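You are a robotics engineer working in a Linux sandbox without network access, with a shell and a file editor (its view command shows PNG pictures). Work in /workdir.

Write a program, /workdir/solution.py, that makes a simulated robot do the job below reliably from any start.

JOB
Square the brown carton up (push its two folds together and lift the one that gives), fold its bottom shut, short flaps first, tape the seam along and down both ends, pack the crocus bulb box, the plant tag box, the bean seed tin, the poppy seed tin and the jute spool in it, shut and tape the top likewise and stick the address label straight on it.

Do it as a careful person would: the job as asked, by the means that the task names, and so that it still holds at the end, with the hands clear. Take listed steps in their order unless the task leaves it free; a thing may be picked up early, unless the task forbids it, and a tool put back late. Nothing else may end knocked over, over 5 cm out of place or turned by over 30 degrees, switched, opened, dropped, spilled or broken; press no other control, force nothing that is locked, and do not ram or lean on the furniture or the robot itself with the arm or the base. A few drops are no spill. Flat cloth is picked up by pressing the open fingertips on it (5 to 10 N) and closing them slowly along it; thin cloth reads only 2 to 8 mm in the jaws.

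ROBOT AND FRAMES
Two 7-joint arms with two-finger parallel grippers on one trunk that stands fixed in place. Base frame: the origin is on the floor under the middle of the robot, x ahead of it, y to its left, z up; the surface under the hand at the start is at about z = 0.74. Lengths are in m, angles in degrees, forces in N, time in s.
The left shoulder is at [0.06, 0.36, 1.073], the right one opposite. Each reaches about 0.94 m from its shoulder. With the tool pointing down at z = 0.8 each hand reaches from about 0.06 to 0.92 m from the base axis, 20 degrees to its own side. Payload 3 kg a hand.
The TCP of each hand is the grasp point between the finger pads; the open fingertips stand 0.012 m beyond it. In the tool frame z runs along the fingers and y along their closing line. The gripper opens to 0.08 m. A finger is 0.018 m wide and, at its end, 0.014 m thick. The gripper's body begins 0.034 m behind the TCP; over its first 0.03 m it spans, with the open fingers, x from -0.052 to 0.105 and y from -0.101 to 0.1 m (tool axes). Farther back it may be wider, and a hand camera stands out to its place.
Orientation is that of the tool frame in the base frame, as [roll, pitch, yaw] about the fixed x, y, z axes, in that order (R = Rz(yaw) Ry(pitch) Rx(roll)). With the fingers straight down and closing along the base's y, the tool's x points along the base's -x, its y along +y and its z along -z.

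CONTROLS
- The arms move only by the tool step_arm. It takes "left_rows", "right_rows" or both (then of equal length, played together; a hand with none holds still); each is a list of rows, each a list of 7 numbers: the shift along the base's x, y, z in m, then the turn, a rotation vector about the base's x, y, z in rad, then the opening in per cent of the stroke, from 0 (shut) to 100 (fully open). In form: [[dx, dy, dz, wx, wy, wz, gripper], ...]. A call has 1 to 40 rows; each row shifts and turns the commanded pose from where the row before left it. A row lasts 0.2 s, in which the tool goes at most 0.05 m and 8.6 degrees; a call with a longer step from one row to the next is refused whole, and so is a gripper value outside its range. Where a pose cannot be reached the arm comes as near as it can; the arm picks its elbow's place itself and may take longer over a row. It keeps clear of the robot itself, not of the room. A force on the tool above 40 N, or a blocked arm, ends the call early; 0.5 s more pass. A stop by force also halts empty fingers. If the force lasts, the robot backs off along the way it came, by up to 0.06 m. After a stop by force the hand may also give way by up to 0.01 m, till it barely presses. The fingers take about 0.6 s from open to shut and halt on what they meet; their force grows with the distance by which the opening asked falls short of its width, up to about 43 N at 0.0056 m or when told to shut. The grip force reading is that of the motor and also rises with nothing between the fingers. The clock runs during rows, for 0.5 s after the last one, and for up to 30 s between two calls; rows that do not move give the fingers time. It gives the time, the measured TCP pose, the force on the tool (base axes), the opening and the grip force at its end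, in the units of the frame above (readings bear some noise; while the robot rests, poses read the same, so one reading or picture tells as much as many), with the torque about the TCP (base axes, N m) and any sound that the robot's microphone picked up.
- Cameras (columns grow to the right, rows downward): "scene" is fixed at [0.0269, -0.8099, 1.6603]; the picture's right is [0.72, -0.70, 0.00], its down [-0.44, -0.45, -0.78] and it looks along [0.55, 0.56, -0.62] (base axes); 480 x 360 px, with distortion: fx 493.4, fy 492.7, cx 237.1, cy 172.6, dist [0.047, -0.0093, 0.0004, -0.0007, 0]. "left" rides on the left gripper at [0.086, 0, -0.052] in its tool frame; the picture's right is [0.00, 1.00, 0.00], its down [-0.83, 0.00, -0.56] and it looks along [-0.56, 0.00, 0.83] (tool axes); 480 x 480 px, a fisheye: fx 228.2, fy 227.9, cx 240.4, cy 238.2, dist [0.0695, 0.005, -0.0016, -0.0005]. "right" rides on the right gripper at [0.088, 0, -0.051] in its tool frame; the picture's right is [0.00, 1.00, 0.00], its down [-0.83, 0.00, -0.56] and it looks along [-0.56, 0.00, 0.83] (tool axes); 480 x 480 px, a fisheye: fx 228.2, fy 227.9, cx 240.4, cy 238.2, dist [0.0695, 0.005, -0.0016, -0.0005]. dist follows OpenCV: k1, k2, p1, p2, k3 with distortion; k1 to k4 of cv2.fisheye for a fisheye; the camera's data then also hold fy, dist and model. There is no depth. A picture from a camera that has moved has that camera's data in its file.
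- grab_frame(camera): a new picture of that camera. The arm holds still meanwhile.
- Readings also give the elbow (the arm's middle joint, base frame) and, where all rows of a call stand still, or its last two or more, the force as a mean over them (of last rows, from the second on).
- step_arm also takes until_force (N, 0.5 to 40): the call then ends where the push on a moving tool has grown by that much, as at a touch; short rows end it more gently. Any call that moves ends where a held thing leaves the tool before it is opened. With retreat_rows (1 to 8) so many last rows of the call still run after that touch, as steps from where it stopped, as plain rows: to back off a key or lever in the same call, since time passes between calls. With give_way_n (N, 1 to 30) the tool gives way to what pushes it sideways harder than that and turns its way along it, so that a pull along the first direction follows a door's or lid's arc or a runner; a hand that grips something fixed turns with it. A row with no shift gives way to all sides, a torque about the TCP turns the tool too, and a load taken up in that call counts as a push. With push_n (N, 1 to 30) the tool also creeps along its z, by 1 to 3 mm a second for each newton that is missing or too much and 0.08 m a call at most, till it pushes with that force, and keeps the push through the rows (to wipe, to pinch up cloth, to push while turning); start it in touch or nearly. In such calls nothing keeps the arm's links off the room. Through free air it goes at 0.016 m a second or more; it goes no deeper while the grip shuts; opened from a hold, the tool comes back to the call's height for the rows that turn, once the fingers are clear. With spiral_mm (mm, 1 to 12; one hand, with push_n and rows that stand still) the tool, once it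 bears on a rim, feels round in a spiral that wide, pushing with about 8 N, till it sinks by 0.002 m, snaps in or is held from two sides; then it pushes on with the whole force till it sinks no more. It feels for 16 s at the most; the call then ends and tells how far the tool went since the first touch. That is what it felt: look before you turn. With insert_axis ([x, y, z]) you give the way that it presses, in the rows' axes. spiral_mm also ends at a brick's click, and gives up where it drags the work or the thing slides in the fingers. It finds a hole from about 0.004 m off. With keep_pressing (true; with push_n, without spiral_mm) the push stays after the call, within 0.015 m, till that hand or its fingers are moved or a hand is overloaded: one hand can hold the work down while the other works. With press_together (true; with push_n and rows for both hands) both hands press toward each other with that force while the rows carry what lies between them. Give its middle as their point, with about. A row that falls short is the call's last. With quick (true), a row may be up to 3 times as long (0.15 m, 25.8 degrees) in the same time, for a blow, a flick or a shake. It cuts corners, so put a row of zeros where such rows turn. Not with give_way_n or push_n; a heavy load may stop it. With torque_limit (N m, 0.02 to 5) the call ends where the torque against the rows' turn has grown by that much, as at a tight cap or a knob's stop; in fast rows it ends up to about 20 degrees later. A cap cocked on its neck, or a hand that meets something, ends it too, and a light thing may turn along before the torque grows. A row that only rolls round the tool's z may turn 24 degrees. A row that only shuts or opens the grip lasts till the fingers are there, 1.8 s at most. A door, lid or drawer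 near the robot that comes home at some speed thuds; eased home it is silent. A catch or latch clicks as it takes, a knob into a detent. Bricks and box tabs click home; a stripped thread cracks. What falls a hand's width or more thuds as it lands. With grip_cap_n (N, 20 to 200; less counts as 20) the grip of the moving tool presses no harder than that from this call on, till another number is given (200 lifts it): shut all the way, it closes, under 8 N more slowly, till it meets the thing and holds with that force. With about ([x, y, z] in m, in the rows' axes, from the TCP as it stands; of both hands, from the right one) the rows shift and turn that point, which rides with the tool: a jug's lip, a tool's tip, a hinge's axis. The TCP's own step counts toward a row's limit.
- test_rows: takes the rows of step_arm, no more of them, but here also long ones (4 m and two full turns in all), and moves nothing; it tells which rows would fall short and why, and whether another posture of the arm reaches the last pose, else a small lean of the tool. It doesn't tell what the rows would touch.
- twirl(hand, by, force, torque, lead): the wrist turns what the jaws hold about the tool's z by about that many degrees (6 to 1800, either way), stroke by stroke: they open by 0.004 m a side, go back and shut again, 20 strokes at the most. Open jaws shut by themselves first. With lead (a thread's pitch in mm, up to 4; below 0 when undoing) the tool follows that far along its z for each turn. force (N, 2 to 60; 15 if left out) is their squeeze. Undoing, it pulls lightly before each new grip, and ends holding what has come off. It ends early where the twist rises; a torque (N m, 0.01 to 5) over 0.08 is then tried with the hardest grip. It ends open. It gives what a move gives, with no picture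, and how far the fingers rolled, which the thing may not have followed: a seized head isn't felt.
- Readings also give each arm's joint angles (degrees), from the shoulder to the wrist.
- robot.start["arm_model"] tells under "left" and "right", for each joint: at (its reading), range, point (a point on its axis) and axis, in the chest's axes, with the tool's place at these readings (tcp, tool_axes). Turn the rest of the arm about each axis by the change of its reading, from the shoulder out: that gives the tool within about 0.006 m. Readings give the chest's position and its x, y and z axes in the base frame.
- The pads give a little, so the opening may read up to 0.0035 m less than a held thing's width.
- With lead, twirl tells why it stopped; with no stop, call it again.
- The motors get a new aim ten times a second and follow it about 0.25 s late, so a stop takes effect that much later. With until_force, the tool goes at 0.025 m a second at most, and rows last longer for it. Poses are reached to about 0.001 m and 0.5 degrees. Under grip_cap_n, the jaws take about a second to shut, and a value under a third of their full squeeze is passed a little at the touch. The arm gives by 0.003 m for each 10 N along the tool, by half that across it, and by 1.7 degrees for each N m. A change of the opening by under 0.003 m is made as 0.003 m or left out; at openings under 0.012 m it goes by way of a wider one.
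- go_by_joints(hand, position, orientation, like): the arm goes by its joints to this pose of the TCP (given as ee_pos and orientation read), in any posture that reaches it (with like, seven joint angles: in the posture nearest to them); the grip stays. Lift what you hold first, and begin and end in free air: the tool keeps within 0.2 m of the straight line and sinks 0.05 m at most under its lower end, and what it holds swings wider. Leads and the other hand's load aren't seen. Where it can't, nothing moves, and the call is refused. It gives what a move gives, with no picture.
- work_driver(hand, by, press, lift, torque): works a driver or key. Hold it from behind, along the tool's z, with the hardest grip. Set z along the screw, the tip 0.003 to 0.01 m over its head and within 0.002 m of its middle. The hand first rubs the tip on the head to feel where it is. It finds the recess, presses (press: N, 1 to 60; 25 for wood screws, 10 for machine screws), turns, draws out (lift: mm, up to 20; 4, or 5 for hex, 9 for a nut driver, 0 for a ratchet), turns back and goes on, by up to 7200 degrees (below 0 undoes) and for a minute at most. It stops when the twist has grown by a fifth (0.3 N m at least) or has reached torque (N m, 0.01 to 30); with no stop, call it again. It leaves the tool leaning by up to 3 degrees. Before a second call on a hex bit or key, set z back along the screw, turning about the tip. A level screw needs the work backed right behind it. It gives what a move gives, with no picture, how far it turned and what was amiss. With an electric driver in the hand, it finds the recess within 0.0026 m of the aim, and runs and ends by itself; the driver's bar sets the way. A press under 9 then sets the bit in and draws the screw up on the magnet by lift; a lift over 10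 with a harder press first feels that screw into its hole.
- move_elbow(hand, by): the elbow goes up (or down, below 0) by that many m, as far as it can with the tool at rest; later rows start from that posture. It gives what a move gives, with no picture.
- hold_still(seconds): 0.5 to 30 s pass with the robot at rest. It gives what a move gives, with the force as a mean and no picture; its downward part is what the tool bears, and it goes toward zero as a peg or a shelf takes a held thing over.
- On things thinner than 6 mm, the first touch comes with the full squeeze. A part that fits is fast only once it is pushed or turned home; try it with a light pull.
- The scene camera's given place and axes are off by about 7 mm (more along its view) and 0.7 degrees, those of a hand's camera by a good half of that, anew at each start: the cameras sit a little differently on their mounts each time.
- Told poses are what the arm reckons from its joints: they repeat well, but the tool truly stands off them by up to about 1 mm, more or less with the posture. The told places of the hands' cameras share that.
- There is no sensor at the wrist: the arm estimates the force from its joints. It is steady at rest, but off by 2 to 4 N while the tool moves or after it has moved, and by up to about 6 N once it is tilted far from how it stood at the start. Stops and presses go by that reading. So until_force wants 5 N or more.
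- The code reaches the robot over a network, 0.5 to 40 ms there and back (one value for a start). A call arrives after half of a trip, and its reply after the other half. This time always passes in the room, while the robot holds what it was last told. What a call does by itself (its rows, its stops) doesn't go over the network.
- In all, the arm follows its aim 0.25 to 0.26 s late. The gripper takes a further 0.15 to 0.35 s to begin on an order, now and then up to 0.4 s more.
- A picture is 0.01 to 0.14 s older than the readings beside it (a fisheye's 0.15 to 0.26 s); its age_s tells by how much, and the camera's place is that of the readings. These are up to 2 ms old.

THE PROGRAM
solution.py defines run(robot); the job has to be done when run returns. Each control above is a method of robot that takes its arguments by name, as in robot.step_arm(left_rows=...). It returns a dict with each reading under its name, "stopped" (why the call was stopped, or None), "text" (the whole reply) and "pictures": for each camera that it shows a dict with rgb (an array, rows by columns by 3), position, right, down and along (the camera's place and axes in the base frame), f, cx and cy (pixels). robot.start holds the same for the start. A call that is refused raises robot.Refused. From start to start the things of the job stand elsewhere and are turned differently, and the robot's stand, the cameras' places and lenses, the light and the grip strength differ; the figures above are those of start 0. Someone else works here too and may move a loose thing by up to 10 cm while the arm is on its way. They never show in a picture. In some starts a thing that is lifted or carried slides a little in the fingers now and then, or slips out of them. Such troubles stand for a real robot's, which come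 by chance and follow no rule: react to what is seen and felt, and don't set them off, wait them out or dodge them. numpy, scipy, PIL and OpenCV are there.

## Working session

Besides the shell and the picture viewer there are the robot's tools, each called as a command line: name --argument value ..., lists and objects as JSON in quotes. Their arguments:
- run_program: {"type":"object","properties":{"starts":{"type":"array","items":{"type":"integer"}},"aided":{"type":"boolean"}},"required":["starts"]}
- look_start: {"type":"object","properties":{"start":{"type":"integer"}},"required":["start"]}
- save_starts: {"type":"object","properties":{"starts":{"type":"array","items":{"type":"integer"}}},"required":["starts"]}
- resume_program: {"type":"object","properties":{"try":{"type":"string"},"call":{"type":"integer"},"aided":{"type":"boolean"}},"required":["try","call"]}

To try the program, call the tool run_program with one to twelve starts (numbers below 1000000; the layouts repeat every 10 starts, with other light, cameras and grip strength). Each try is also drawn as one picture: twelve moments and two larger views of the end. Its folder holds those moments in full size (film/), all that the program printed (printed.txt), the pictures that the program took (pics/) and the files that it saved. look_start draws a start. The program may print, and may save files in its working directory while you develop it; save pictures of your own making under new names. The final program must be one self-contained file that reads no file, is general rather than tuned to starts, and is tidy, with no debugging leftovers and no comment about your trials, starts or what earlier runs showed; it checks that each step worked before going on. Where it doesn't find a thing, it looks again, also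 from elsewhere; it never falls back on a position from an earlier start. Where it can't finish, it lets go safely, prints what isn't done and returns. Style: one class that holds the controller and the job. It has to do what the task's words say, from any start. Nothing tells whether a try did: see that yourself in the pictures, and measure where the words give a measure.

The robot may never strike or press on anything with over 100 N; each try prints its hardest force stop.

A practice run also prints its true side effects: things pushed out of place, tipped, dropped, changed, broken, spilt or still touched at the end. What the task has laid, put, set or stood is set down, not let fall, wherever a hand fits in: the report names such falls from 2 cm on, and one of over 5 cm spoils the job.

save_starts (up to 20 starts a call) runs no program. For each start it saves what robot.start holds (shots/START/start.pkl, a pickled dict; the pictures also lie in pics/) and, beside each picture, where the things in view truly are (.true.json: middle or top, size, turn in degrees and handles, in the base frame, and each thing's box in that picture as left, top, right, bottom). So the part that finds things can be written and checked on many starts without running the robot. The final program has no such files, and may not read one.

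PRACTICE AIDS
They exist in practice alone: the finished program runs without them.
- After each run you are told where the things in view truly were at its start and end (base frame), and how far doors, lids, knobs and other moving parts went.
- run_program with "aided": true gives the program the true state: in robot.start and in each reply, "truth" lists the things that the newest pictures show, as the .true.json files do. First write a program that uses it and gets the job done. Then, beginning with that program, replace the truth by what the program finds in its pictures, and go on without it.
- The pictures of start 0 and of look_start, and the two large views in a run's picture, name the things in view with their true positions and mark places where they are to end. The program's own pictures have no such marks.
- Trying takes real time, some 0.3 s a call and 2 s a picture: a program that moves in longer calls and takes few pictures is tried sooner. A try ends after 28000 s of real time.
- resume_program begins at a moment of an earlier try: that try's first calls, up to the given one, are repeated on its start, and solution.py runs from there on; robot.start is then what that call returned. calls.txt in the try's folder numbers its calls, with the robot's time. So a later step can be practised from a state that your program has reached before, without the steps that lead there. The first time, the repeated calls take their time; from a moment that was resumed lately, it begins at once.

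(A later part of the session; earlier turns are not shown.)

```bash
cd /workdir && cat src/b_vision.py
```

```text
# What the cameras see. A view is a hand camera's place, turn, lens and colours, the colours being
# scaled so that the table is white. A frame is a view redrawn as by a pinhole aimed at one thing.

# Hue, its leeway, and the least chroma.
HUES = {"card": (52, 21, 0.15), "jute spool": (52, 21, 0.16), "crocus bulb box": (-72, 35, 0.2),
        "plant tag box": (85, 14, 0.22), "bean seed tin": (155, 25, 0.22),
        "poppy seed tin": (-5, 25, 0.22), "roll": (52, 24, 0.37), "tape": (56, 22, 0.47)}
GRAIN = 0.0015                                  # about what a pixel covers on the table


def ramp(value, low, high):
    return np.clip((value - low) / (high - low), 0, 1)


def likeness(colours, kind):
    """How much each of these colours is like that kind of thing, from 0 to 1."""
    red, green, blue = np.moveaxis(np.log(colours + 0.035), -1, 0)
    if kind == "gun":
        return np.maximum(likeness(colours, "roll"), likeness(colours, "bean seed tin"))
    if kind == "black":
        return ramp(green, -0.9, -1.4) * ramp(red - blue, 0.15, 0.05)
    if kind == "white":
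        return ramp(green, -0.7, -0.3) * ramp(red - blue, 0.3, 0.15)
    if kind == "floor":
        return ramp(red - blue, -0.06, -0.14)
    hue, leeway, chroma = HUES[kind]
    off = abs(wrap(np.degrees(np.arctan2(green - blue, red - green)) - hue))
    return ramp(off / leeway, 1.3, 0.7) * ramp(np.hypot(red - green, green - blue) / chroma, 0.7, 1.3)


def view_of(hand, picture):
    turn = Rotation.from_matrix(np.column_stack([picture[key] for key in ("right", "down", "along")]))
    return SimpleNamespace(hand=hand, place=np.array(picture["position"]), turn=turn.as_matrix(),
                           focal=(picture["f"], picture["fy"]), centre=(picture["cx"], picture["cy"]),
                           dist=picture["dist"], colours=cv2.GaussianBlur(np.float32(picture["rgb"]), (0, 0), 0.6))


def balanced(view):
    """The view with its colours scaled so that the bare table is white."""
    points = patch(np.array([0.78, -0.12, TABLE]), AHEAD * 0.42, ACROSS * 1.2, 0.006)
    colours, seen = colours_at(view, points)
    weights = (np.linalg.norm(points - view.place, axis=2) ** -3 * np.where(points[..., 0] < 0.88, 1, 0.001))[seen]
    picks = colours[seen][np.searchsorted(np.cumsum(weights), np.linspace(0, 0.999, 999) * weights.sum())]
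    for share in (94, 50):
        white = np.median(picks[picks[:, 2] >= np.percentile(picks[:, 2], share)], 0)
        picks = picks[np.ptp(np.log((picks + 1) / white), axis=1) < 0.22]
    return altered(view, colours=view.colours / white)


def mounted(view, mount):
    """The view with its camera shifted and turned a little in its own axes."""
    return altered(view, place=view.place + view.turn @ mount[:3],
                   turn=view.turn @ Rotation.from_rotvec(mount[3:]).as_matrix())


def colours_at(view, points):
    """The colours at a grid of points, and where they are seen, clear of the hand's own fingers."""
    local = (points - view.place) @ view.turn
    radius = np.hypot(local[..., 0], local[..., 1]) + 1e-9
    angle = np.arctan2(radius, local[..., 2])
    bent = angle * np.polyval([*view.dist[::-1], 1], angle ** 2) / radius
    across, down = (local[..., axis] * bent * view.focal[axis] for axis in (0, 1))
    seen = ((np.hypot(across, down) < 245) & (np.maximum(abs(across), -down) < 234) & (down < 125)
            & ((down < 40) | (abs(across) < 62)))
    return cv2.remap(view.colours, np.float32(across + view.centre[0]),
                     np.float32(down + view.centre[1]), cv2.INTER_LINEAR), seen


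def share_at(views, points, kind):
    """The mean likeness at a grid of points, over the views that see each."""
    total = count = 0
    for view in views:
        colours, seen = colours_at(view, points)
        total, count = total + likeness(colours, kind) * seen, count + seen
    return total / np.maximum(count, 1)


def patch(middle, first, second, spacing=0.003):
    """A grid of points over the parallelogram with these two sides."""
    a, b = (np.linspace(-0.5, 0.5, int(np.linalg.norm(side) / spacing) + 2) for side in (first, second))
    return middle + a[:, None, None] * first + b[None, :, None] * second


def framed(view, parts, slack, kind, hidden=()):
    """The frame of these parts with some room round them, blind to the hidden parts."""
    corners = np.vstack(parts)
    toward = (corners.min(0) + corners.max(0)) / 2 - view.place
    turn = pointing(toward, view.turn[:, 0])
    local = (corners - view.place) @ turn
    spread = abs(local[:, :2] / np.maximum(local[:, 2:], 0.02)).max() + slack / np.linalg.norm(toward)
    focal = min(240, 750 * np.linalg.norm(toward))
    half = int(focal * min(spread, 1.5)) + 12
    rays = patch(turn[:, 2] * focal, 2 * half * turn[:, 1], 2 * half * turn[:, 0], 1.0001)
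    colours, seen = colours_at(view, view.place + rays)
    like = np.float32(likeness(colours, kind))
    like = np.maximum(like, binary_erosion(binary_fill_holes(like > 0.5), iterations=2))
    shaded = ramp(colours[..., 2], 0.2, 0.12) * (kind != "black")
    if kind != "black":
        colours = colours - 0.9 * colours.mean(2, keepdims=True)        # shadows don't move such edges
    frame = SimpleNamespace(view=view, turn=turn, focal=focal, half=half, step=half // 70 + 1,
                            colours=colours, like=like)
    hidden = [part for part in hidden if min((part - view.place) @ turn[:, 2]) > 0.02]
    frame.seen = seen & (silhouette(frame, hidden) == 0) if hidden else seen
    frame.votes = (np.maximum(2 * like - 1, shaded - 1) * frame.seen)[::frame.step, ::frame.step]
    return frame


def pixels(frame, points):
    local = (points - frame.view.place) @ frame.turn
    return frame.focal * local[:, :2] / np.maximum(local[:, 2:], 0.02) + frame.half


def silhouette(frame, parts, step=1):
    mask = np.zeros(frame.like[::step, ::step].shape, np.uint8)
    spots = np.int32(np.round(pixels(frame, np.vstack(parts)) * 16 / step))
    for part in np.split(spots, np.cumsum([len(part) for part in parts])[:-1]):
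        cv2.fillConvexPoly(mask, cv2.convexHull(part), 1, shift=4)
    return mask


def overlap(frames, parts):
    """Pixels of the right colour that the parts cover, less those of the wrong one."""
    return sum(frame.step ** 2 * frame.votes[silhouette(frame, parts, frame.step) > 0].sum()
               for frame in frames)


def outline(frame, parts):
    """Spots along the silhouette, their outward normals, and the two corners that each is between."""
    corners, mask = pixels(frame, np.vstack(parts)), binary_fill_holes(silhouette(frame, parts))
    starts = np.cumsum([0] + [len(part) for part in parts])
    hulls = [first + cv2.convexHull(np.float32(corners[first:last]), returnPoints=False).ravel()
             for first, last in zip(starts, starts[1:])]
    ends = np.vstack([np.column_stack([hull, np.roll(hull, -1)]) for hull in hulls])
    counts = np.int32(np.minimum(np.linalg.norm(corners[ends[:, 1]] - corners[ends[:, 0]], axis=1), 999) / 3 + 0.6)
    shares = np.concatenate([(np.arange(count) + 0.5) / max(count, 1) for count in counts])[:, None]
    ends = np.repeat(ends, counts, 0)
    ways = corners[ends[:, 1]] - corners[ends[:, 0]]
    spots = corners[ends[:, 0]] + shares * ways
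    normals = ways[:, ::-1] * (1, -1) / np.linalg.norm(ways, axis=1, keepdims=True)
    beyond = np.int32(np.round(spots + 1.6 * normals))
    keep = np.all((beyond > 0) & (beyond < len(mask)), 1)
    keep[keep] = ~mask[beyond[keep, 1], beyond[keep, 0]]
    return spots[keep], normals[keep], ends[keep]


def edges_near(frame, parts, reach):
    """Where the thing's colour ends near the parts' outline: rays in the camera's axes, the corners
    that each should pass between, and the number of spots that were in sight."""
    spots, normals, ends = outline(frame, parts)
    offsets = np.arange(-reach - 4, reach + 5)
    lines = np.float32(spots[:, None] + offsets[:, None] * normals[:, None])
    if not len(lines):
        return np.zeros((0, 3)), ends, 0
    like, colours, seen = (cv2.remap(np.float32(image), lines, None, cv2.INTER_LINEAR)
                           for image in (frame.like, frame.colours, frame.seen))
    falls = cv2.filter2D(like, -1, np.array([[1, 1, 1, 0, -1, -1, -1]]) / 3)[:, 4:-4]
    best = np.argmax(falls - 0.2 * abs(offsets[4:-4]) / reach, 1)
    rows = np.arange(len(best))[:, None]
    around = colours[rows, best[:, None] + np.arange(9)]
    inner, outer = around[:, :2].mean(1, keepdims=True), around[:, -2:].mean(1, keepdims=True)
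    inside = np.sum((around - outer) * (inner - outer), 2) / (np.sum((inner - outer) ** 2, 2) + 1e-6)
    spots = spots + normals * (best - reach - 2.5 + np.clip(inside[:, 2:-2], 0, 1).sum(1))[:, None]
    in_sight = seen.min(1) > 0.99
    found = in_sight & (falls.max(1) > 0.4)
    rays = np.column_stack([spots - frame.half, np.full(len(spots), frame.focal)])[found]
    rays *= frame.focal / np.linalg.norm(rays, axis=1, keepdims=True)
    return rays @ frame.turn.T @ frame.view.turn, ends[found], in_sight.sum()


def misses(view, corners, rays, ends):
    """By how many pixels the rays pass the edges between those corners."""
    local = (corners - view.place) @ view.turn
    normals = np.cross(local[ends[:, 0]], local[ends[:, 1]])
    return np.sum(normals * rays, 1) / np.linalg.norm(normals, axis=1)


def nudged(thing, by):
    """The thing with its figures changed by so many degrees, or grains along its own axes."""
    thing = moved(thing, by.get("x", 0) * GRAIN, by.get("y", 0) * GRAIN)
    return altered(thing, **{key: getattr(thing, key) + by[key] for key in by if key not in ("x", "y")})


def figures(thing):
    """The figures of a thing that its outline tells."""
    keys, stance = ["x", "y", "yaw"], getattr(thing, "stance", None)
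    if stance == UPRIGHT:
        return keys + ["shear"] + [name for name in FLAPS if getattr(thing, name) < 75]
    return keys + ["shear"] if stance == LYING and thing.shear > 10 else keys


def rough_fit(frames, model, guess, strides, keys):
    """Steps these figures of a thing till its model covers the most of its colour."""
    def merit(thing):
        return overlap(frames, model(thing)) - sum(
            8 * abs(getattr(thing, key) - getattr(guess, key)) for key in keys if key in FLAPS)

    best, most = guess, merit(guess)
    for stride in strides:
        for _ in range(8):
            before = best
            for key, sign in itertools.product(keys, (1, -1)):
                trial = nudged(best, {key: sign * stride})
                if (value := merit(trial)) > most:
                    best, most = trial, value
            if best is before:
                break
    return altered(best, cover=most)


def fine_fit(frames, model, thing):
    """Lays the model's outline on the edges seen. Its match is the share that lies on one."""
    keys = figures(thing)
    for reach in (8, 4, 3):
        edges = [edges_near(frame, model(thing), reach) for frame in frames]

        def errors(by):
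            corners = np.vstack(model(nudged(thing, dict(zip(keys, by)))))
            return np.concatenate([misses(frame.view, corners, rays, ends)
                                   for frame, (rays, ends, _) in zip(frames, edges)] + [0.3 * by])

        fit = least_squares(errors, np.zeros(len(keys)), loss="cauchy", f_scale=reach / 4,
                            diff_step=1e-3, max_nfev=8)
        thing = nudged(thing, dict(zip(keys, fit.x)))
    hits = np.sum(abs(fit.fun[:-len(keys)]) < 1.5)
    return altered(thing, match=hits / max(20, sum(count for _, _, count in edges)))


def fitted(views, kind, model, guesses, slack, hidden=()):
    """The best fit of a model to the views, starting from the likeliest of these guesses."""
    frames = [framed(view, [part for guess in guesses for part in model(guess)], slack, kind, hidden)
              for view in views]
    strides = [stride for stride in (24, 12, 6, 3) if stride * GRAIN <= slack]
    guesses = sorted(guesses, key=lambda guess: -overlap(frames, model(guess)))[:5]
    rough = []
    for keys in {("x", "y", "yaw"), tuple(figures(guesses[0]))}:
        rough += sorted((rough_fit(frames, model, guess, strides, keys) for guess in guesses),
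                        key=lambda thing: -thing.cover)[:3]
    return best_of(fine_fit(frames, model, thing) for thing in rough)


def best_of(things, least=-1.0):
    """The thing that matches best, or None if none matches that well."""
    return max((thing for thing in things if thing.match > least), key=lambda thing: thing.match, default=None)


def blobs(views, kind, height, size, but=()):
    """Places on the table where that colour shows at that height, away from the parts named."""
    points = patch(np.array([0.75, -0.14, TABLE + height]), AHEAD * 0.5, ACROSS * 1.2, 0.004)
    score = cv2.blur(share_at(views, points, kind), (round(size / 0.004),) * 2)
    for part in but:
        hull = cv2.convexHull(np.int32((part[:, 1::-1] - points[0, 0, 1::-1]) / 0.004))
        cv2.fillConvexPoly(score, hull, 0)
    while score.max() > 0.25:
        place = points[np.unravel_index(score.argmax(), score.shape)]
        yield SimpleNamespace(x=place[0], y=place[1], yaw=0.0)
        score[np.linalg.norm(points - place, axis=2) < size + 0.025] = 0


def find_blank(views):
    shape = dict(shear=2.0, stance=LYING, taped=False, **dict.fromkeys(FLAPS, 0.0))
    return best_of((fitted(views, "card", carton_parts,
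                           [altered(spot, yaw=yaw, **shape) for yaw in (-90.0, -120.0, -60.0)], 0.06)
                    for spot in blobs(views, "card", 0.005, 0.22)), 0.3)


def carton_variants(carton):
    """The shapes that a step may leave the carton in if it doesn't go as planned."""
    unfolded = dict.fromkeys(FLAPS, 0.0)
    if carton.stance == LYING:
        changes = [dict(shear=shear) for shear in (2.0, 25.0, 56.0)] + [dict(stance=UPRIGHT, shear=56.0)]
    elif carton.stance == ON_END:
        changes = [dict(stance=UPRIGHT)]
    else:
        changes = [dict(left=long, right=long, near=short, far=short)
                   for long in (-70.0, -35.0, 0.0, 50.0) for short in (0.0, 88.0) if long <= short]
        changes.append(dict.fromkeys(FLAPS, 90.0))
        if carton.left > 80 or carton.taped and carton.near < 20:
            changes.append(dict(unfolded, stance=ON_END, taped=True))
    return [carton] + [altered(carton, **change) for change in changes]


def find_carton(views, guess, doubted=False):
    found = [fitted(views, "card", carton_parts, [guess], 0.03)]
    if doubted or found[0].match < 0.65:
        shifts = list(itertools.product(np.arange(-0.12, 0.13, 0.04), repeat=2))
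        for variant in carton_variants(guess):
            guesses = [altered(moved(variant, *shift), yaw=variant.yaw + turn)
                       for shift in shifts for turn in (-25, 0, 25)]
            other = fitted(views, "card", carton_parts, guesses, 0.03)
            found.append(altered(other, match=other.match - 0.05))
    return best_of(found, 0.52)


def find_good(views, name, hidden, last=None):
    """A good on the table, whichever way up it is: where it was last seen, or else anywhere."""
    long, wide, high = GOODS[name]
    postures = [(GOODS[name], None if name.endswith("box") else 2)]
    if name.endswith("box"):
        postures += [((long, high, wide), None), ((wide, high, long), None)]
    elif name.endswith("tin"):
        postures += [((high, long, wide), 0)]

    def fits(spot):
        middle = patch(axes(spot)[0] + UP * high / 2, AHEAD * 0.02, ACROSS * 0.02)
        clear = [view for view in views if share_at([view], middle, name).mean() > 0.45]
        for size, axis in postures if clear else ():
            guesses = [SimpleNamespace(x=spot.x, y=spot.y, yaw=yaw, name=name, size=size, axis=axis)
                       for yaw in np.arange(0.0, 1 if axis == 2 else 180, 30)]
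            good = fitted(clear, name, good_parts, guesses, 0.02, hidden if name == "jute spool" else ())
            yield altered(good, match=good.match - 0.1 * (size != GOODS[name]))

    return (last and best_of(fits(last), 0.55)
            or best_of((good for spot in blobs(views, name, 0.7 * high, 0.025, hidden) for good in fits(spot)), 0.55))


def find_packed(views, name, carton):
    """A good that shows inside the open carton, with the spot that it is nearest to. The spool has
    the card's own colour, and shows by its dark hole."""
    foot, along, left = axes(carton)
    points = patch(foot + UP * 0.045, along * (LONG + 0.03), left * (WIDE + 0.03), 0.002)
    ring = np.uint8(abs(np.hypot(*np.mgrid[-8:9, -8:9]) - 7) < 0.5)
    score = 0
    for view in views:
        share = cv2.blur(share_at([view], points, name), (13, 13))
        if name == "jute spool":
            light = np.log(colours_at(view, points)[0][..., 0] + 0.02)
            share *= 4 * (cv2.erode(light, ring) - cv2.blur(light, (3, 3)))
        score = np.maximum(score, share[17:-17, 17:-17])
    if score.max() < 0.5:
        return None
    offset = points[17:-17, 17:-17][np.unravel_index(score.argmax(), score.shape)] - foot
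    spots = {"near": -along * 0.7, "far": along * 0.7, "left": left, "right": -left}
    return SimpleNamespace(name=name, size=GOODS[name], axis=None if name.endswith("box") else 2,
                           spot=max(spots, key=lambda spot: spots[spot] @ offset))


def gun_colours(gun):
    """The parts of the gun that are green or orange."""
    return gun_parts(gun)[:2]


def find_gun(views, hidden, last=None):
    if last and (found := best_of([fitted(views, "gun", gun_colours, [last], 0.02)], 0.6)):
        return found
    return best_of((fitted(views, "gun", gun_colours,
                           [moved(altered(roll, yaw=float(yaw), flipped=side < 0), -0.068, -0.027 * side)
                            for yaw in range(-180, 180, 12) for side in (1, -1)], 0.02)
                    for roll in blobs(views, "gun", 0.045, 0.09, hidden)), 0.5)


def find_feeder(views, last=None):
    def body(label):
        return feeder_parts(label)[:1]

    if last and (found := best_of([fitted(views, "black", body, [last], 0.0)], 0.6)):
        return found
    return best_of((fitted(views, "black", body,
                           [moved(altered(spot, yaw=yaw), -0.03) for yaw in (-30.0, 0.0, 30.0)], 0.03)
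                    for spot in blobs(views, "black", 0.04, 0.11)), 0.5)


def find_label(views, last):
    """The label, if it still lies on its feeder."""
    label = find_feeder(views, last)
    if label:
        foot, along, left = axes(label)
        middle = foot + along * 0.02 + UP * LABEL_HEIGHT
        if share_at(views, patch(middle, along * 0.06, left * 0.06), "white").mean() > 0.4:
            return label
    return None


def label_on_carton(views, carton):
    """The label's angle to the seam, or None unless all of it lies on the carton's top."""
    _, along, left = axes(carton)
    top = patch(carton_top(carton), left * (WIDE - 0.01), along * (LONG - 0.01), 0.001)
    white = cv2.morphologyEx(np.uint8(share_at(views, top, "white") > 0.5), cv2.MORPH_OPEN, np.ones((3, 3)))
    if white.sum() < 2000:
        return None
    _, sides, angle = cv2.minAreaRect(cv2.findNonZero(white))
    whole = np.allclose(sorted(sides), (LABEL_WIDE * 1000, LABEL_LONG * 1000), atol=10)
    return wrap(angle + 90 * (sides[0] < sides[1]), 180) if whole else None


def tape_shares(view, carton, way):
    """How much of the seam's one half, and of the wall at that end, is under tape."""
    _, along, left = axes(carton)
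    top, out = carton_top(carton), along * way
    return [share_at([view], patch(middle, side, left * 0.014), "tape").mean()
            for middle, side in ((top + out * 0.06, along * 0.09),
                                 (top + out * (LONG / 2 + CARD) - UP * 0.02, UP * 0.024))]


def handle_mask(view):
    """Where the held gun's handle shows in the hand's own camera."""
    return likeness(view.colours[40:300:2, 100:380:2], "bean seed tin") > 0.5


def alike(first, second):
    return np.sum(first & second) / max(np.sum(first | second), 1)


def find_table_edge(views):
    floor = share_at(views, patch(np.array([0.55, -0.14, TABLE]), AHEAD * 0.3, ACROSS, 0.004), "floor")
    return 0.4 + 0.3 * float(np.median(floor.mean(0)))


def calibration(views, blank):
    """How each camera sits off its told place, from the flat carton's outline in several views."""
    by = np.zeros(15)

    def state(by):
        mounts = dict(zip(SIDE, by[3:].reshape(2, 6) * np.repeat([0.004, 0.007], 3)))
        return mounts, altered(blank, x=blank.x + by[0] / 100, y=blank.y + by[1] / 100, yaw=blank.yaw + by[2])

    for reach in (12, 6, 3):
        mounts, parts = state(by)[0], carton_parts(state(by)[1])
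        edges = [edges_near(framed(mounted(view, mounts[view.hand]), parts, 0.02, "card"), parts, reach)
                 for view in views]

        def errors(by):
            mounts, corners = state(by)[0], np.vstack(carton_parts(state(by)[1]))
            return np.concatenate([np.arcsinh(misses(mounted(view, mounts[view.hand]), corners, rays, ends))
                                   for view, (rays, ends, _) in zip(views, edges)] + [5 * by[3:]])

        by = least_squares(errors, by, max_nfev=12).x
    return state(by)
```

```bash
cd /workdir && cat src/c_motion.py src/d_see.py
```

```text
class Packer:
    """Drives both arms through the job."""

    def __init__(self, robot):
        self.robot = robot
        self.reply = robot.start
        self.aim = {hand: (*self.measured(hand), 100) for hand in SIDE}
        self.mounts = {hand: np.zeros(6) for hand in SIDE}
        self.table_edge = self.place = self.carton = self.gun = self.gun_home = self.label = None
        self.seams, self.label_angle, self.label_pressed = 0, None, False
        self.loads = {}                             # for a hand that holds a thing, where to put it back
        self.goods = {}
        self.spots = {"near": [], "far": [], "left": [], "right": []}

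    # ---------------------------------------------------------------- moving

    def measured(self, hand):
        turn = Rotation.from_euler("xyz", self.reply[hand + "_orientation"], degrees=True)
        return np.array(self.reply[hand + "_ee_pos"]), turn.as_matrix()

    def width(self, hand):
        return self.reply[hand + "_grip_width"]

    def force(self, hand):
        return np.array(self.reply[hand + "_contact_force"])

    def heard(self, sound):
        """How often the microphone picked up that sound during the last call."""
        return sum(line.count(sound) for line in self.reply["text"].splitlines()
                   if line.startswith("heard"))

    def here(self, *hands):
        return {hand: self.aim[hand] for hand in hands}

    def move(self, *stops, speed=0.04, turning=7.0, **options):
        """Goes straight from stop to stop, at so many metres and degrees a row. Tells whether a
        touch that was asked for ended it early, and raises RuntimeError if anything else did."""
        aim, rows, places = dict(self.aim), [], []
        hands = sorted({hand for stop in stops for hand in stop})
        for index, stop in enumerate(stops):
            goal = {**aim, **stop}
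            ways = {hand: np.r_[goal[hand][0] - aim[hand][0],
                                Rotation.from_matrix(goal[hand][1] @ aim[hand][1].T).as_rotvec()]
                    for hand in hands}
            count = max(max(np.linalg.norm(way[:3]) / speed,
                            np.degrees(np.linalg.norm(way[3:])) / turning) for way in ways.values())
            count = max(1, int(np.ceil(count - 1e-6)))
            rows += [{hand: [*map(float, ways[hand] / count), float(goal[hand][2])]
                      for hand in hands}] * count
            places += [index] * count
            aim = goal
        for first in range(0, len(rows), 40):
            batch = rows[first:first + 40]
            self.reply = self.robot.step_arm(
                **{hand + "_rows": [row[hand] for row in batch] for hand in hands}, **options)
            stopped = self.reply["stopped"]
            if stopped or "out of reach" in self.reply["text"]:
                for hand in hands:
                    self.aim[hand] = (*self.measured(hand), batch[0][hand][6])
                if stopped and "until_force" in options:
                    return True
                short = re.search(r"row (\d+):.*?short by ([\d.]+) m and ([\d.]+)", self.reply["text"])
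                if stopped or not short or float(short[2]) > 0.012 or float(short[3]) > 6:
                    raise RuntimeError(f"a move ended early ({stopped or 'out of reach'})")
                rest = stops[places[first + int(short[1]) - 1] + 1:]
                return bool(rest) and self.move(*rest, speed=speed, turning=turning, **options)
        self.aim = aim
        return False

    def grip(self, opening, *hands, **options):
        self.move(shifted(self.here(*hands), opening=opening), **options)

    def approach(self, stop):
        """Goes slowly to a stop that has to be reached without touching anything."""
        if self.move(stop, speed=0.005, until_force=14):
            raise RuntimeError("a hand met something on its way")

    def take(self, what, narrowest, widest, *hands, force=200):
        """Shuts the fingers, and makes sure that a thing of the right width is between them."""
        self.grip(0, *hands, grip_cap_n=force)
        if not all(narrowest < self.width(hand) < widest for hand in hands):
            raise RuntimeError(f"the {what} is not in the fingers")

    def wait(self, seconds):
        self.reply = self.robot.hold_still(seconds=seconds)

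    def unwind(self, hand):
        """Brings an arm whose elbow has swung far out back to its plain posture."""
        joints = self.reply[hand + "_joint angles"]
        if abs(joints[2]) < 50 and abs(joints[4]) < 80:
            return
        self.travel(self.raised(self.here(hand), 0.35))
        place = self.parked(hand)[hand][0] + UP * 0.05
        self.reply = self.robot.go_by_joints(hand=hand, position=place.tolist(),
                                             orientation=[180, 0, 180], like=PLAIN_POSTURE[hand])
        self.aim[hand] = (place, DOWN, self.aim[hand][2])

    def travel(self, *stops, speed=0.045):
        """Moves through free air, turning each wrist the way round that its range allows."""
        path, aim = [], dict(self.aim)
        for stop in stops:
            ends = {hand: [(pose[0], *lean_and_spin(hand, pose[1])) for pose in (aim[hand], goal)]
                    for hand, goal in stop.items()}
            count = max(max(np.linalg.norm(b[0] - a[0]) / speed,
                            (np.degrees(np.linalg.norm(b[1] - a[1])) + abs(b[2] - a[2])) / 8)
                        for a, b in ends.values())
            for share in steps(0, 1, 1 / max(count, 1)):
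                path.append({})
                for hand, (a, b) in ends.items():
                    place, lean, spin = (p + share * (q - p) for p, q in zip(a, b))
                    turn = Rotation.from_rotvec(lean).as_matrix() @ about(UP, spin) @ DOWN
                    path[-1][hand] = (place, turn, stop[hand][2])
            aim.update(stop)
        self.move(*path, path[-1], speed=speed, turning=8.3)
        for hand in path[-1]:
            self.correct_aim(hand)

    def correct_aim(self, hand):
        """Draws the noted aim of a free hand toward where it stands, as the two drift apart."""
        (place, turn, opening), (true_place, true_turn) = self.aim[hand], self.measured(hand)
        share = np.interp(np.linalg.norm(true_place - place), (0.0015, 0.004), (0.35, 1.0))
        error = Rotation.from_matrix(true_turn @ turn.T).as_rotvec()
        self.aim[hand] = (place + share * (true_place - place),
                          Rotation.from_rotvec(share * error).as_matrix() @ turn, opening)

    def raised(self, stop, height):
        """The stop with each hand lifted to at least that height over the table."""
        return {hand: (place + UP * max(0.0, TABLE + height - place[2]), turn, jaw)
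                for hand, (place, turn, jaw) in stop.items()}

    def hop(self, stop, height, speed=0.045):
        """Travels to a stop by way of that height over the table."""
        self.travel(self.raised(self.here(*stop), height), self.raised(stop, height), stop,
                    speed=speed)

    def parked(self, hand, *poses):
        """A stop out of the way of the other hand, also when that one goes to these poses."""
        side = SIDE[hand]
        aside = max([0.34 - 0.12 * side] + [0.36 + side * pose[0][1] for pose in poses])
        return {hand: (np.array([0.64, side * aside, TABLE + 0.32]), DOWN, 100)}

    def put_down(self, hand, pose):
        """Sets what the hand holds down in that pose, lets go, and rises."""
        laying = {hand: (*pose[:2], 0)}
        self.move(shifted(self.here(hand), UP * 0.03), speed=0.012)
        self.hop(shifted(laying, UP * 0.04), 0.24, speed=0.03)
        self.move(laying, speed=0.005, until_force=14)
        self.grip(min(100, (self.width(hand) + 0.012) / STROKE * 100), hand)
        del self.loads[hand]
        self.move(self.raised(self.here(hand), 0.24), speed=0.025)

    def withdraw(self, hand):
        """After a mishap: puts back what the hand holds, or lets go and backs away."""
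        if hand in self.loads:
            self.move(self.here(hand), self.here(hand), self.here(hand))
            if self.width(hand) > 0.012:
                self.put_down(hand, self.loads[hand])
            self.loads.pop(hand, None)
        self.grip(max(self.aim[hand][2], 30), hand)
        self.move(drawn_back(self.here(hand), 0.04), speed=0.012)
        self.move(self.raised(self.here(hand), 0.3), speed=0.025)

    # ---------------------------------------------------------------- looking

    def look(self, *hands):
        pictures = {hand: self.robot.grab_frame(camera=hand)["pictures"][hand] for hand in hands}
        return [balanced(mounted(view_of(hand, pictures[hand]), self.mounts[hand])) for hand in hands]

    @staticmethod
    def overlook(thing, height):
        """Both hands over a thing, with their cameras looking at it from either side."""
        middle = np.clip(axes(thing)[0], (0.6, -0.21, TABLE), (0.66, 0.1, TABLE))
        return {hand: (middle + ACROSS * side * 0.12 + UP * height,
                       pointing(-UP, ACROSS * side), 100) for hand, side in SIDE.items()}

    def look_out(self, places):
        self.hop({hand: (np.array([*place, TABLE + 0.34]), DOWN, 100)
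                  for hand, place in zip(SIDE, places)}, 0.3)
        return self.look(*SIDE)

    def seek(self, what, views, find, otherwise=None):
        """Finds a thing in these views, or else looks for it from one place after another."""
        found = map(find, itertools.chain([views], map(self.look_out, LOOKOUTS)))
        if thing := next(filter(None, found), otherwise):
            return thing
        raise RuntimeError(f"the {what} is nowhere to be seen")

    def survey(self):
        """Finds the flat carton, calibrates the cameras on it, and finds all else."""
        self.mounts = {hand: np.zeros(6) for hand in SIDE}
        views = self.look_out(LOOKOUTS[0])
        blank = self.seek("carton", views, find_blank)
        for height in (0.34, 0.2):
            self.travel(self.overlook(blank, height))
            views += self.look(*SIDE)
        blank = self.seek("carton", views, find_blank)
        self.mounts, blank = calibration(views, blank)
        views = [mounted(view, self.mounts[view.hand]) for view in views]
        self.table_edge = find_table_edge(views)
        self.see_things(views[:4], blank, GOODS)
        self.choose_place()
        self.carton = blank

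    def see_things(self, views, carton, names):
        """Finds the gun, the label feeder and these goods, of which some may be in the carton."""
        hidden = carton_parts(carton)
        self.gun = self.seek("tape gun", views, lambda views: find_gun(views, hidden))
        self.label = self.seek("label feeder", views, find_feeder)
        hidden += gun_parts(self.gun)
        for name in list(names):
            self.goods[name] = self.seek(name, views, lambda views: find_good(views, name, hidden),
                                         carton.taped and find_packed(views[:2], name, carton))
            if spot := getattr(self.goods[name], "spot", None):
                self.spots[spot].append(self.goods.pop(name))

    def see_carton(self, guess, doubted=False):
        """Looks at the carton from over it, and notes how it stands and how its flaps are."""
        self.carton = guess
        top = max(part[:, 2].max() for part in carton_parts(guess)) - TABLE
        top = max(top, 0.26 * doubted)
        self.travel(self.raised(self.here(*SIDE), top + 0.04))
        for hand in SIDE:
            self.unwind(hand)
        self.travel(self.overlook(guess, np.clip(top + 0.13, 0.28, 0.42)))
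        views = self.look(*SIDE)
        self.carton = self.seek("carton", views, lambda views: find_carton(views, guess, doubted))
        if self.seams == 2:
            self.label_angle = label_on_carton(views, self.carton)
        return views

    def see_tape(self):
        """Whether tape runs along the seam and down both ends."""
        carton = self.carton
        _, along, left = axes(carton)
        top = carton_top(carton)
        self.hop({LEFT: (top - along * 0.15 + UP * 0.08, pointing(-UP, -along), 100),
                  RIGHT: (top + along * 0.14 - left * 0.03 + UP * 0.09, pointing(-UP, 1.5 * along - left), 100)},
                 top[2] - TABLE + 0.08)
        return all(min(tape_shares(view, carton, -SIDE[view.hand])) > 0.65 for view in self.look(*SIDE))

    def see_near(self, what, hand, find):
        """Finds a thing that the hand is about to take, in that hand's view."""
        thing = find(self.look(hand))
        if not thing:
            raise RuntimeError(f"the {what} is no longer where it was")
        return thing
```

```bash
cd /workdir && sed -n 1,400p src/e_job.py
```

```text
    # ---------------------------------------------------------------- choosing places

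    def surroundings(self, but=None):
        parts = gun_parts(self.gun) + feeder_parts(self.label)
        for name, good in self.goods.items():
            if name != but:
                parts += good_parts(good)
        return parts

    def clearest(self, places, points_at):
        """Of these places, in order of liking, the one where the points stay clearest of things."""
        reliefs = [relief(self.surroundings(), margin) for margin in (0.004, 0.012, 0.024)]
        return min(places, key=lambda place: [hits(points_at(place)) for hits in reliefs])

    @staticmethod
    def footprint(thing, low, high):
        return (axes(thing)[0] + UP * 0.002
                + filled((*low, 0), (*high, 0)) @ about(UP, thing.yaw).T)

    def choose_place(self):
        """Where the carton is worked on: on the table, clear of things, in reach of both arms."""
        x = max(0.64, self.table_edge + 0.10)
        y = -0.14 + 1.3 * (x - 0.64)
        places = [SimpleNamespace(x=x, y=y + aside, yaw=TAPING_YAW)
                  for aside in (0, 0.02, -0.02, 0.04, 0.06, -0.04, 0.08)]
        self.place = self.clearest(places, lambda place: self.footprint(place, (-0.14, -0.09),
                                                                        (0.14, 0.09)))

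    # ---------------------------------------------------------------- squaring up

    def slide_blank(self):
        """Slides the flat carton, under both hands, to where its folds are free to take."""
        blank = self.carton
        nearer = np.clip(0.65 - blank.x, -0.09, 0)

        def pressing(at, height=0.004):
            foot, along, ahead = axes(at)
            return {hand: tips_at(foot - along * side * 0.13 + ahead * nearer + UP * height,
                                  pointing(-UP, -along * side), 100) for hand, side in SIDE.items()}

        def room(at):
            poses = [pose for angle in (2, 46, 55) for pose in self.on_folds(at, angle, -0.008).values()]
            return np.vstack([self.footprint(at, (-0.185, -0.125), (0.185, 0.125)),
                              *map(hand_points, poses)])

        x = max(0.645, self.table_edge + 0.12)
        places = [altered(blank, x=x + ahead, y=-0.17 + aside, yaw=-85.0)
                  for ahead in (0, 0.03) for aside in sorted(np.arange(-9, 10) / 100, key=abs)]
        if abs(blank.x - x) < 0.04 and abs(blank.y + 0.17) < 0.09 and abs(blank.yaw + 85) < 9:
            places.insert(0, blank)
        goal = self.clearest(places, room)
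        if goal is blank:
            return
        self.hop(pressing(blank, 0.04), 0.25)
        self.move(pressing(blank), speed=0.008)
        self.move(*(pressing(blend(blank, goal, share)) for share in steps(0, 1, 0.2)),
                  speed=0.012, turning=3)
        self.move(pressing(goal, 0.03), speed=0.01)
        self.see_carton(goal)

    @staticmethod
    def on_folds(tube, angle, squeeze):
        """Both hands at the folds of a lying tube that they have sheared to that angle. They lean
        back as the walls rise, and the left one climbs to keep its camera off the table."""
        foot, along, _ = axes(tube)
        right_fold = foot + along * (LONG + WIDE * cosd(tube.shear)) / 2
        left_fold = right_fold - along * (LONG + WIDE * cosd(angle))

        turn = leaning(-along, np.interp(angle, (35, 55, 70, 100), (0, 24, 28, 52)), -along)
        height = np.interp(angle, (35, 55, 66, 78, 100), (0.002, 0.010, 0.013, 0.028, 0.053))
        push = squeeze - CARD * sind(angle) + max(0, height - 0.004) * cosd(angle) / sind(angle)
        left = (left_fold + along * push + UP * height - turn @ (-HALF_FINGER, 0, TIP), turn, 70)

        turn = leaning(along, np.interp(angle, (28, 62), (0, 25)), along)
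        contact = (right_fold + along * (CARD * sind(angle) - squeeze)
                   + UP * (0.005 + WIDE * sind(angle - 2)))
        depth = min(0.012, 0.0012 + 0.055 * sind(angle))
        return {LEFT: left, RIGHT: (contact - turn @ (-HALF_FINGER, 0, TIP - depth), turn, 70)}

    def open_tube(self):
        """Pushes the folds together, lifts the right one, and bends the creases past square."""
        if self.carton.shear < 10:
            self.slide_blank()
        tube = self.carton
        first = max(2.0, tube.shear)

        def at(angle):
            return self.on_folds(tube, angle, np.interp(angle, (8, 25, 55), (0.0148, 0.006, 0.002)))

        ready = self.on_folds(tube, first, -0.008)
        self.hop(shifted(ready, UP * 0.08), 0.25)
        self.approach(ready)
        self.move(at(first), speed=0.005)
        if first < 10 and (self.force(RIGHT) - self.force(LEFT)) @ axes(tube)[1] < 16:
            raise RuntimeError("the carton's folds are not between the hands")
        self.move(at(first), *map(at, steps(first, max(first, 15), 2)), speed=0.005)
        self.move(*map(at, steps(max(first, 15), 100, 4)), speed=0.012, turning=4)
        self.wait(5)
        self.move(*(self.on_folds(tube, angle, -0.001) for angle in steps(100, 50, 5)),
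                  self.on_folds(tube, 50, -0.012), speed=0.014, turning=5)
        foot, along, _ = axes(tube)
        x, y, _ = foot + along * (0.036 + WIDE * (cosd(tube.shear) - cosd(56)) / 2)
        self.see_carton(altered(tube, x=x, y=y, shear=56.0))

    def stand_up(self):
        """Pinches the upper bottom flap and tips the tube onto its top end."""
        tube = self.carton
        foot, along, ahead = axes(tube)
        depth = WIDE * sind(tube.shear) + 2 * CARD
        pivot = foot + ahead * HALF_TUBE
        pinch = foot - ahead * (HALF_TUBE - 0.012) + UP * (depth - CARD / 2)
        fingers = (ahead * cosd(25) - along * sind(25)) * cosd(6) - UP * sind(6)
        turn = pointing(fingers, np.cross(UP, fingers))
        goal = self.clearest([altered(tube, stance=UPRIGHT, x=self.place.x, y=self.place.y - aside)
                              for aside in (0.02, 0.04, 0.06)],
                             lambda at: self.footprint(at, (-0.17, -0.08), (0.17, 0.08)))
        back = axes(goal)[0] - ahead * depth / 2 - pivot

        def tipped(angle, lift=0.003):
            return {RIGHT: (pivot + back * sind(angle) + about(-along, angle) @ (pinch - pivot)
                            + UP * lift, about(-along, angle * 87 / 90) @ turn, 0)}

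        taking = {RIGHT: (pinch, turn, 60)}
        self.travel({**self.parked(LEFT), RIGHT: (np.array([0.48, -0.36, 1.05]), DOWN, 60)},
                    shifted(taking, UP * 0.12 - fingers * 0.07), shifted(taking, -fingers * 0.05))
        self.approach(taking)
        self.take("bottom flap", 0.0015, 0.006, RIGHT)
        self.move(*map(tipped, steps(0, 90, 4)), tipped(90, -0.001), speed=0.02, turning=4.1)
        self.grip(35, RIGHT)
        self.move(shifted(self.here(RIGHT), UP * 0.05), speed=0.02)
        self.see_carton(goal)

    @staticmethod
    def pinch_pose(carton, name, camera, offset, lean, opening):
        """A hand on the edge of a flap, off its middle and leaning toward the camera's side."""
        hinge, out = flap_hinge(carton, name)
        along, _ = flap_axes(out, getattr(carton, name))
        return (hinge + camera * offset + along * (FLAP - 0.012),
                pointing(-along * cosd(lean) - camera * sind(lean), camera), opening)

    def on_long_flaps(self, carton, lift=0.0, opening=0):
        """Each hand on one long flap, at opposite ends so that the hands pass each other."""
        along = axes(carton)[1]
        lean = np.interp(0.16 - WIDE * cosd(carton.shear), (0.04, 0.13), (33, 0))
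        return shifted({hand: self.pinch_pose(carton, hand, -along * side, 0.08, lean, opening)
                        for hand, side in SIDE.items()}, UP * lift)

    def guide(self, *phases):
        """Pinches both long flaps, and takes the carton through these phases. Each gives what is
        to change, and for how many seconds that is held."""
        carton = self.carton
        taking = self.on_long_flaps(carton, 0, 45)
        self.hop(drawn_back(taking, 0.045), carton_top(carton)[2] - TABLE + 0.15)
        self.approach(taking)
        self.take("long flap", 0.0015, 0.006, LEFT, RIGHT)
        for changes, seconds in phases:
            goal = altered(carton, **changes)
            lift = 0.0 if "left" in changes else 0.003
            count = max(abs(getattr(goal, key) - getattr(carton, key)) for key in changes) / 5
            self.move(*(self.on_long_flaps(blend(carton, goal, share), lift)
                        for share in [0, *steps(0, 1, 1 / max(count, 1))]), speed=0.013, turning=5)
            if seconds:
                self.wait(seconds)
            carton = goal
        self.move(self.on_long_flaps(carton), speed=0.005)
        self.grip(40, LEFT, RIGHT)
        self.move(drawn_back(self.aim, 0.045), speed=0.02)
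        self.see_carton(carton)

    def square_tube(self):
        """Shears the walls until they stay square, turns the tube into its place, and bends the
        long flaps outward so that the short ones can be reached."""
        self.guide(({"left": 0.0, "right": 0.0}, 0), ({"shear": 134.0}, 25), ({"shear": 90.0}, 0),
                   ({**vars(self.place), "yaw": FOLDING_YAW}, 0),
                   ({"left": -62.0, "right": -62.0}, 5), ({"left": -34.0, "right": -34.0}, 0))

    def raise_long_flaps(self):
        """Brings the long flaps upright: pushed from so low, they would lift the carton."""
        self.guide(({"left": 9.0, "right": 9.0}, 10), ({"left": 0.0, "right": 0.0}, 0),
                   (vars(self.place), 0))

    # ---------------------------------------------------------------- folding

    @staticmethod
    def push_pose(carton, name, angle, radius, lean, opening, gap=0.0, face=1):
        """A hand whose fingertips push a flap on its outer face, or on its inner one (-1)."""
        hinge, out = flap_hinge(carton, name)
        along, normal = flap_axes(out, angle)
        point = hinge + along * radius + face * normal * (CARD / 2 + gap)
        return tips_on(point, face * normal, leaning(out, lean, out), opening)

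    def fold_short_flaps(self):
        """Folds both short flaps in at once, and holds them far past shut so that they stay down."""
        carton = self.carton
        first = min(carton.near, carton.far)

        def at(angle, gap=0.0):
            radius = np.interp(angle, (50, 125, 155), (0.058, 0.040, 0.034))
            lean = np.interp(angle, (0, 70, 125), (0, 14, 4))
            return {hand: self.push_pose(carton, name, angle, radius, lean, 0, gap)
                    for hand, name in ((LEFT, "near"), (RIGHT, "far"))}

        self.travel(self.raised(at(first, 0.018), carton_top(carton)[2] - TABLE + 0.16))
        self.move(at(first, 0.018), speed=0.025)
        self.move(*map(at, [first, *steps(first, 120, 8)]), speed=0.01)
        self.move(*map(at, steps(120, 158, 5)), speed=0.004, until_force=24)
        self.wait(15)
        self.move(*map(at, steps(150, 80, 10)), speed=0.01)
        self.see_carton(altered(carton, near=88.0, far=88.0, left=-40.0, right=-40.0))

    def fold_long_flaps(self):
        """Folds both long flaps over the short ones, and holds them shut until they lean in."""
        carton = self.carton
        first = min(carton.left, carton.right)

        def at(angle, gap=0.0):
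            return {hand: self.push_pose(carton, hand, angle, 0.058, 35, 80, gap) for hand in SIDE}

        self.hop(at(first, 0.02), carton_top(carton)[2] - TABLE + 0.12)
        self.move(*map(at, [first, *steps(first, 30, 8)]), speed=0.009)
        self.move(*map(at, steps(30, 90, 8)), at(90, -0.003), speed=0.009)
        self.wait(12)
        self.move(*map(at, steps(90, 45, 8)), speed=0.01)
        self.see_carton(altered(carton, left=53.0, right=53.0, near=89.0, far=89.0))

    # ---------------------------------------------------------------- taping

    @staticmethod
    def on_gun(gun, ahead, opening, spin=0, pitch=0.0, slope=0.0):
        """The right hand on the handle, pitched toward the gun's nose, about which the gun is raised
        to that slope."""
        foot, along, left = axes(gun)
        place = foot + along * GUN_NOSE + (GUN_NOSE - ahead) * (UP * sind(slope) - along * cosd(slope))
        return {RIGHT: (place + UP * GUN_GRIP_HEIGHT, about(left, -pitch) @ about(UP, gun.yaw + spin) @ DOWN, opening)}

    @staticmethod
    def roller_at(place, turn):
        return place + turn @ ROLLER

    def reach_for_gun(self, ahead, spin=0, pitch=0.0):
        """Brings the open fingers down round the handle, looking at it twice on the way."""
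        self.hop(self.raised(self.on_gun(self.gun, 0, 100, spin), 0.2), 0.25)
        flipped = self.gun.flipped
        self.see_gun(self.gun)
        self.travel(shifted(self.on_gun(self.gun, 0, 100, spin), UP * 0.06))
        near = fitted(self.look(RIGHT), "gun", gun_colours, [self.gun], 0.012)
        if near.match < 0.3 or apart(near, self.gun) > 0.01 or near.flipped != flipped:
            raise RuntimeError("the tape gun is no longer where it was")
        taking = self.on_gun(self.gun, ahead, 70, spin, pitch)
        self.travel(shifted(taking, UP * 0.04))
        self.approach(taking)

    def take_gun(self):
        """Takes the handle with one finger up against the roll, which keeps the gun from twisting."""
        self.reach_for_gun(GUN_SEAT - 0.008)
        self.gun_home = self.gun_home or self.gun
        self.grip(34, RIGHT)
        self.move(self.on_gun(self.gun, GUN_SEAT + 0.003, 34), speed=0.003)
        self.take("tape gun's handle", 0.018, 0.027, RIGHT)
        self.loads.update(self.on_gun(self.gun_home, GUN_SEAT, 0))

    def see_gun(self, guess):
        self.gun = self.see_near("tape gun", RIGHT, lambda views: find_gun(views, (), guess))

    def gun_astray(self):
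        gun, home = self.gun, self.gun_home
        return home and (gun.flipped or apart(gun, home) > 0.025 or abs(wrap(gun.yaw - home.yaw)) > 15)

    def tidy_gun(self):
        """Lays a gun that has fallen back in its place. One that lies the wrong way up is lifted by
        its butt till it hangs, and swung down the other way."""
        spin = 0 if abs(wrap(self.gun.yaw - 70)) < 125 else 180
        last = (spin + 180 * self.gun.flipped) % 360
        home = altered(self.gun_home, yaw=min(self.gun_home.yaw, 15.0)) if last else self.gun_home
        self.travel(self.parked(LEFT, self.on_gun(self.gun, 0, 0)[RIGHT]))
        if self.gun.flipped:
            self.reach_for_gun(GUN_BUTT, spin, 22)
            self.take("tape gun's handle", 0.018, 0.027, RIGHT, force=20)
            self.move(*(self.on_gun(self.gun, GUN_BUTT, 0, spin, 22, slope) for slope in steps(0, 70, 7)), speed=0.015)
            self.hop(shifted(self.on_gun(home, GUN_BUTT, 0, last, 50, 77), UP * 0.02), 0.42, 0.025)
            self.move(*(self.on_gun(home, GUN_BUTT, 0, last, slope * 0.65, slope) for slope in steps(77, 7, 7)), speed=0.012)
            self.move(self.on_gun(home, GUN_BUTT, 0, last), speed=0.004, until_force=14)
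            self.grip(45, RIGHT)
            self.hop(self.raised(self.on_gun(home, 0, 100, last), 0.24), 0.1)
        else:
            self.reach_for_gun(GUN_SEAT - 0.008, spin)
            self.take("tape gun's handle", 0.018, 0.027, RIGHT)
            self.loads.update(self.on_gun(home, GUN_SEAT - 0.008, 0, last))
            self.put_down(RIGHT, self.loads[RIGHT])
        self.see_gun(home)

    def hold_aside(self, carton, ahead):
        """The left hand presses on the left rim of the shut carton, out of the seam's way."""
        _, along, left = axes(carton)
        holding = {LEFT: tips_on(carton_top(carton) + left * 0.06 + along * ahead - UP * 0.009,
                                 UP, leaning(left, 23, left), 90)}
        self.travel(shifted(holding, left * 0.06 + UP * 0.07), shifted(holding, UP * 0.03))
        self.move(holding, speed=0.007)

    def let_go_aside(self, carton):
        self.move(shifted(self.here(LEFT), UP * 0.03), speed=0.008)
        self.travel(shifted(self.here(LEFT), axes(carton)[2] * 0.1 + UP * 0.06), self.parked(LEFT))

    def tape_seam(self):
        """Runs the gun up the far end, along the seam and down the near end, and cuts the tape."""
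        carton = self.carton
        _, along, left = axes(carton)
        top, end, leg = carton_top(carton), LONG / 2 + CARD, 0.048 if carton.taped else 0.054

        def roller(ahead, height, slope, aside=0.0):
            turn = pointing(left, UP * sind(slope) - along * cosd(slope))
            return {RIGHT: (top + along * ahead + left * aside + UP * height - turn @ ROLLER, turn, 0)}

        def press(ahead, height, slope, wanted):
            """Moves the roller in on an end wall till the arm gives by that much, or the fingers
            begin to be pried apart. Tells how far ahead it is aimed then."""
            out, widest = np.sign(ahead), self.width(RIGHT) + 0.00055
            for _ in range(7):
                self.move(roller(ahead, height, slope), speed=0.004)
                give = (self.roller_at(*self.measured(RIGHT)) - self.roller_at(*self.aim[RIGHT][:2])) @ along * out
                if give > wanted or self.width(RIGHT) > widest:
                    break
                ahead -= out * np.clip(wanted + 0.0015 - give, 0.0015, 0.0035)
            return ahead

        opening = np.interp(min(carton.left, carton.right), (37, 53), (100, 55))
        holding = {LEFT: tips_on(top - along * 0.085 - UP * 0.009, UP, leaning(-along, 20, -along), opening)}
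        self.travel(shifted(holding, UP * 0.09))
        self.move(holding, speed=0.007)
        self.take_gun()
        gripped = handle_mask(*self.look(RIGHT))
        self.move(shifted(self.here(RIGHT), UP * 0.04), speed=0.012)
        self.travel(self.raised(self.here(RIGHT), 0.3), roller(0.12, 0.1, 70, -0.15),
                    roller(end + 0.035, 0.05, 95), speed=0.03)
        if alike(gripped, handle_mask(*self.look(RIGHT))) < 0.7:
            raise RuntimeError("the tape gun has slid in the fingers")
        self.move(roller(end + 0.03, -leg, 92), speed=0.02)
        wall = press(end + 0.005, -leg, 92, 0.0065)
        self.move(roller(wall, -0.002, 92), speed=0.005)
        self.move(*(roller(end - 0.004 + 0.007 * cosd(a), 0.007 * sind(a), 92 - a / 4)
                    for a in (30, 60, 90)), speed=0.004)
        self.move(roller(0.04, 0.008, 70), speed=0.008)
        self.move(shifted(self.here(LEFT), UP * 0.04), speed=0.008)
        self.move(shifted(self.here(LEFT), left * 0.15 + UP * 0.02))
        self.hold_aside(carton, 0.0)
        self.move(roller(0.0, 0.007, 45), roller(0.004 - end, 0.005, 25), speed=0.01)
        self.move(roller(-end - 0.007, 0.004, 25), roller(-end - 0.016, -0.002, 25),
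                  roller(-end - 0.016, -0.008, 25), speed=0.004)
        wall = press(-end - 0.011, -0.008, 25, 0.004)
        self.move(roller(wall, 0.002 - leg, 25), speed=0.004)
        for slope in (48, 53, 58, 63):
            self.move(roller(wall - 0.003, -leg, slope), speed=0.005, turning=4)
            if self.heard("snap"):
                break
        self.move(roller(-end - 0.04, -leg, slope), speed=0.008)
        self.move(roller(-end - 0.04, 0.06, 70), speed=0.02)
        self.carton = altered(carton, **dict.fromkeys(FLAPS, 90.0))
        self.let_go_aside(carton)
        self.move(self.raised(self.here(RIGHT), 0.36), speed=0.02)
        self.put_down(RIGHT, self.loads[RIGHT])
        self.see_gun(self.gun_home)
        self.see_carton(self.carton, doubted=True)

    def check_seam(self):
        if self.see_tape():
            self.seams += 1
        else:
            self.see_carton(self.carton)
            self.tape_seam()

    # ---------------------------------------------------------------- turning over

    def quarter_turn(self, first, last, opening, squeeze):
        """Takes the carton between the fingertips and tips it away from the robot by a quarter
        turn. First and last tell where it is held: ahead of its place, and over the table."""
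        carton, goal = self.carton, altered(self.carton, **vars(self.place))

        def holding(share, gap, lift=0.0):
            foot, along, left = axes(blend(carton, goal, share))
            angle = 90 * share
            point = (foot + along * (first[0] + share * (last[0] - first[0]))
                     + UP * (first[1] * cosd(angle) + last[1] * sind(angle) + lift))
            camera = about(left, angle - 90) @ UP
            return {hand: tips_at(point + left * side * (WIDE / 2 + CARD + gap),
                                  pointing(-left * side, camera), opening)
                    for hand, side in SIDE.items()}

        self.travel(holding(0, 0.07, 0.14), holding(0, 0.03))
        self.move(holding(0, -squeeze), speed=0.006)
        self.move(*(holding(share, -squeeze, 0.008) for share in [0, *steps(0, 1, 1 / 18)]),
                  speed=0.014, turning=5.1)
        self.move(holding(1, -squeeze), speed=0.004)
        self.move(holding(1, 0.03), speed=0.008)
        self.travel(holding(1, 0.07, 0.14))
        return goal

    def tip_on_end(self):
        goal = self.quarter_turn((0.0, 0.15), (0.03, LONG / 2 + CARD), 25, 0.006)
        self.see_carton(altered(goal, stance=ON_END, taped=True, shear=90.0, **dict.fromkeys(FLAPS, 0.0)))
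```

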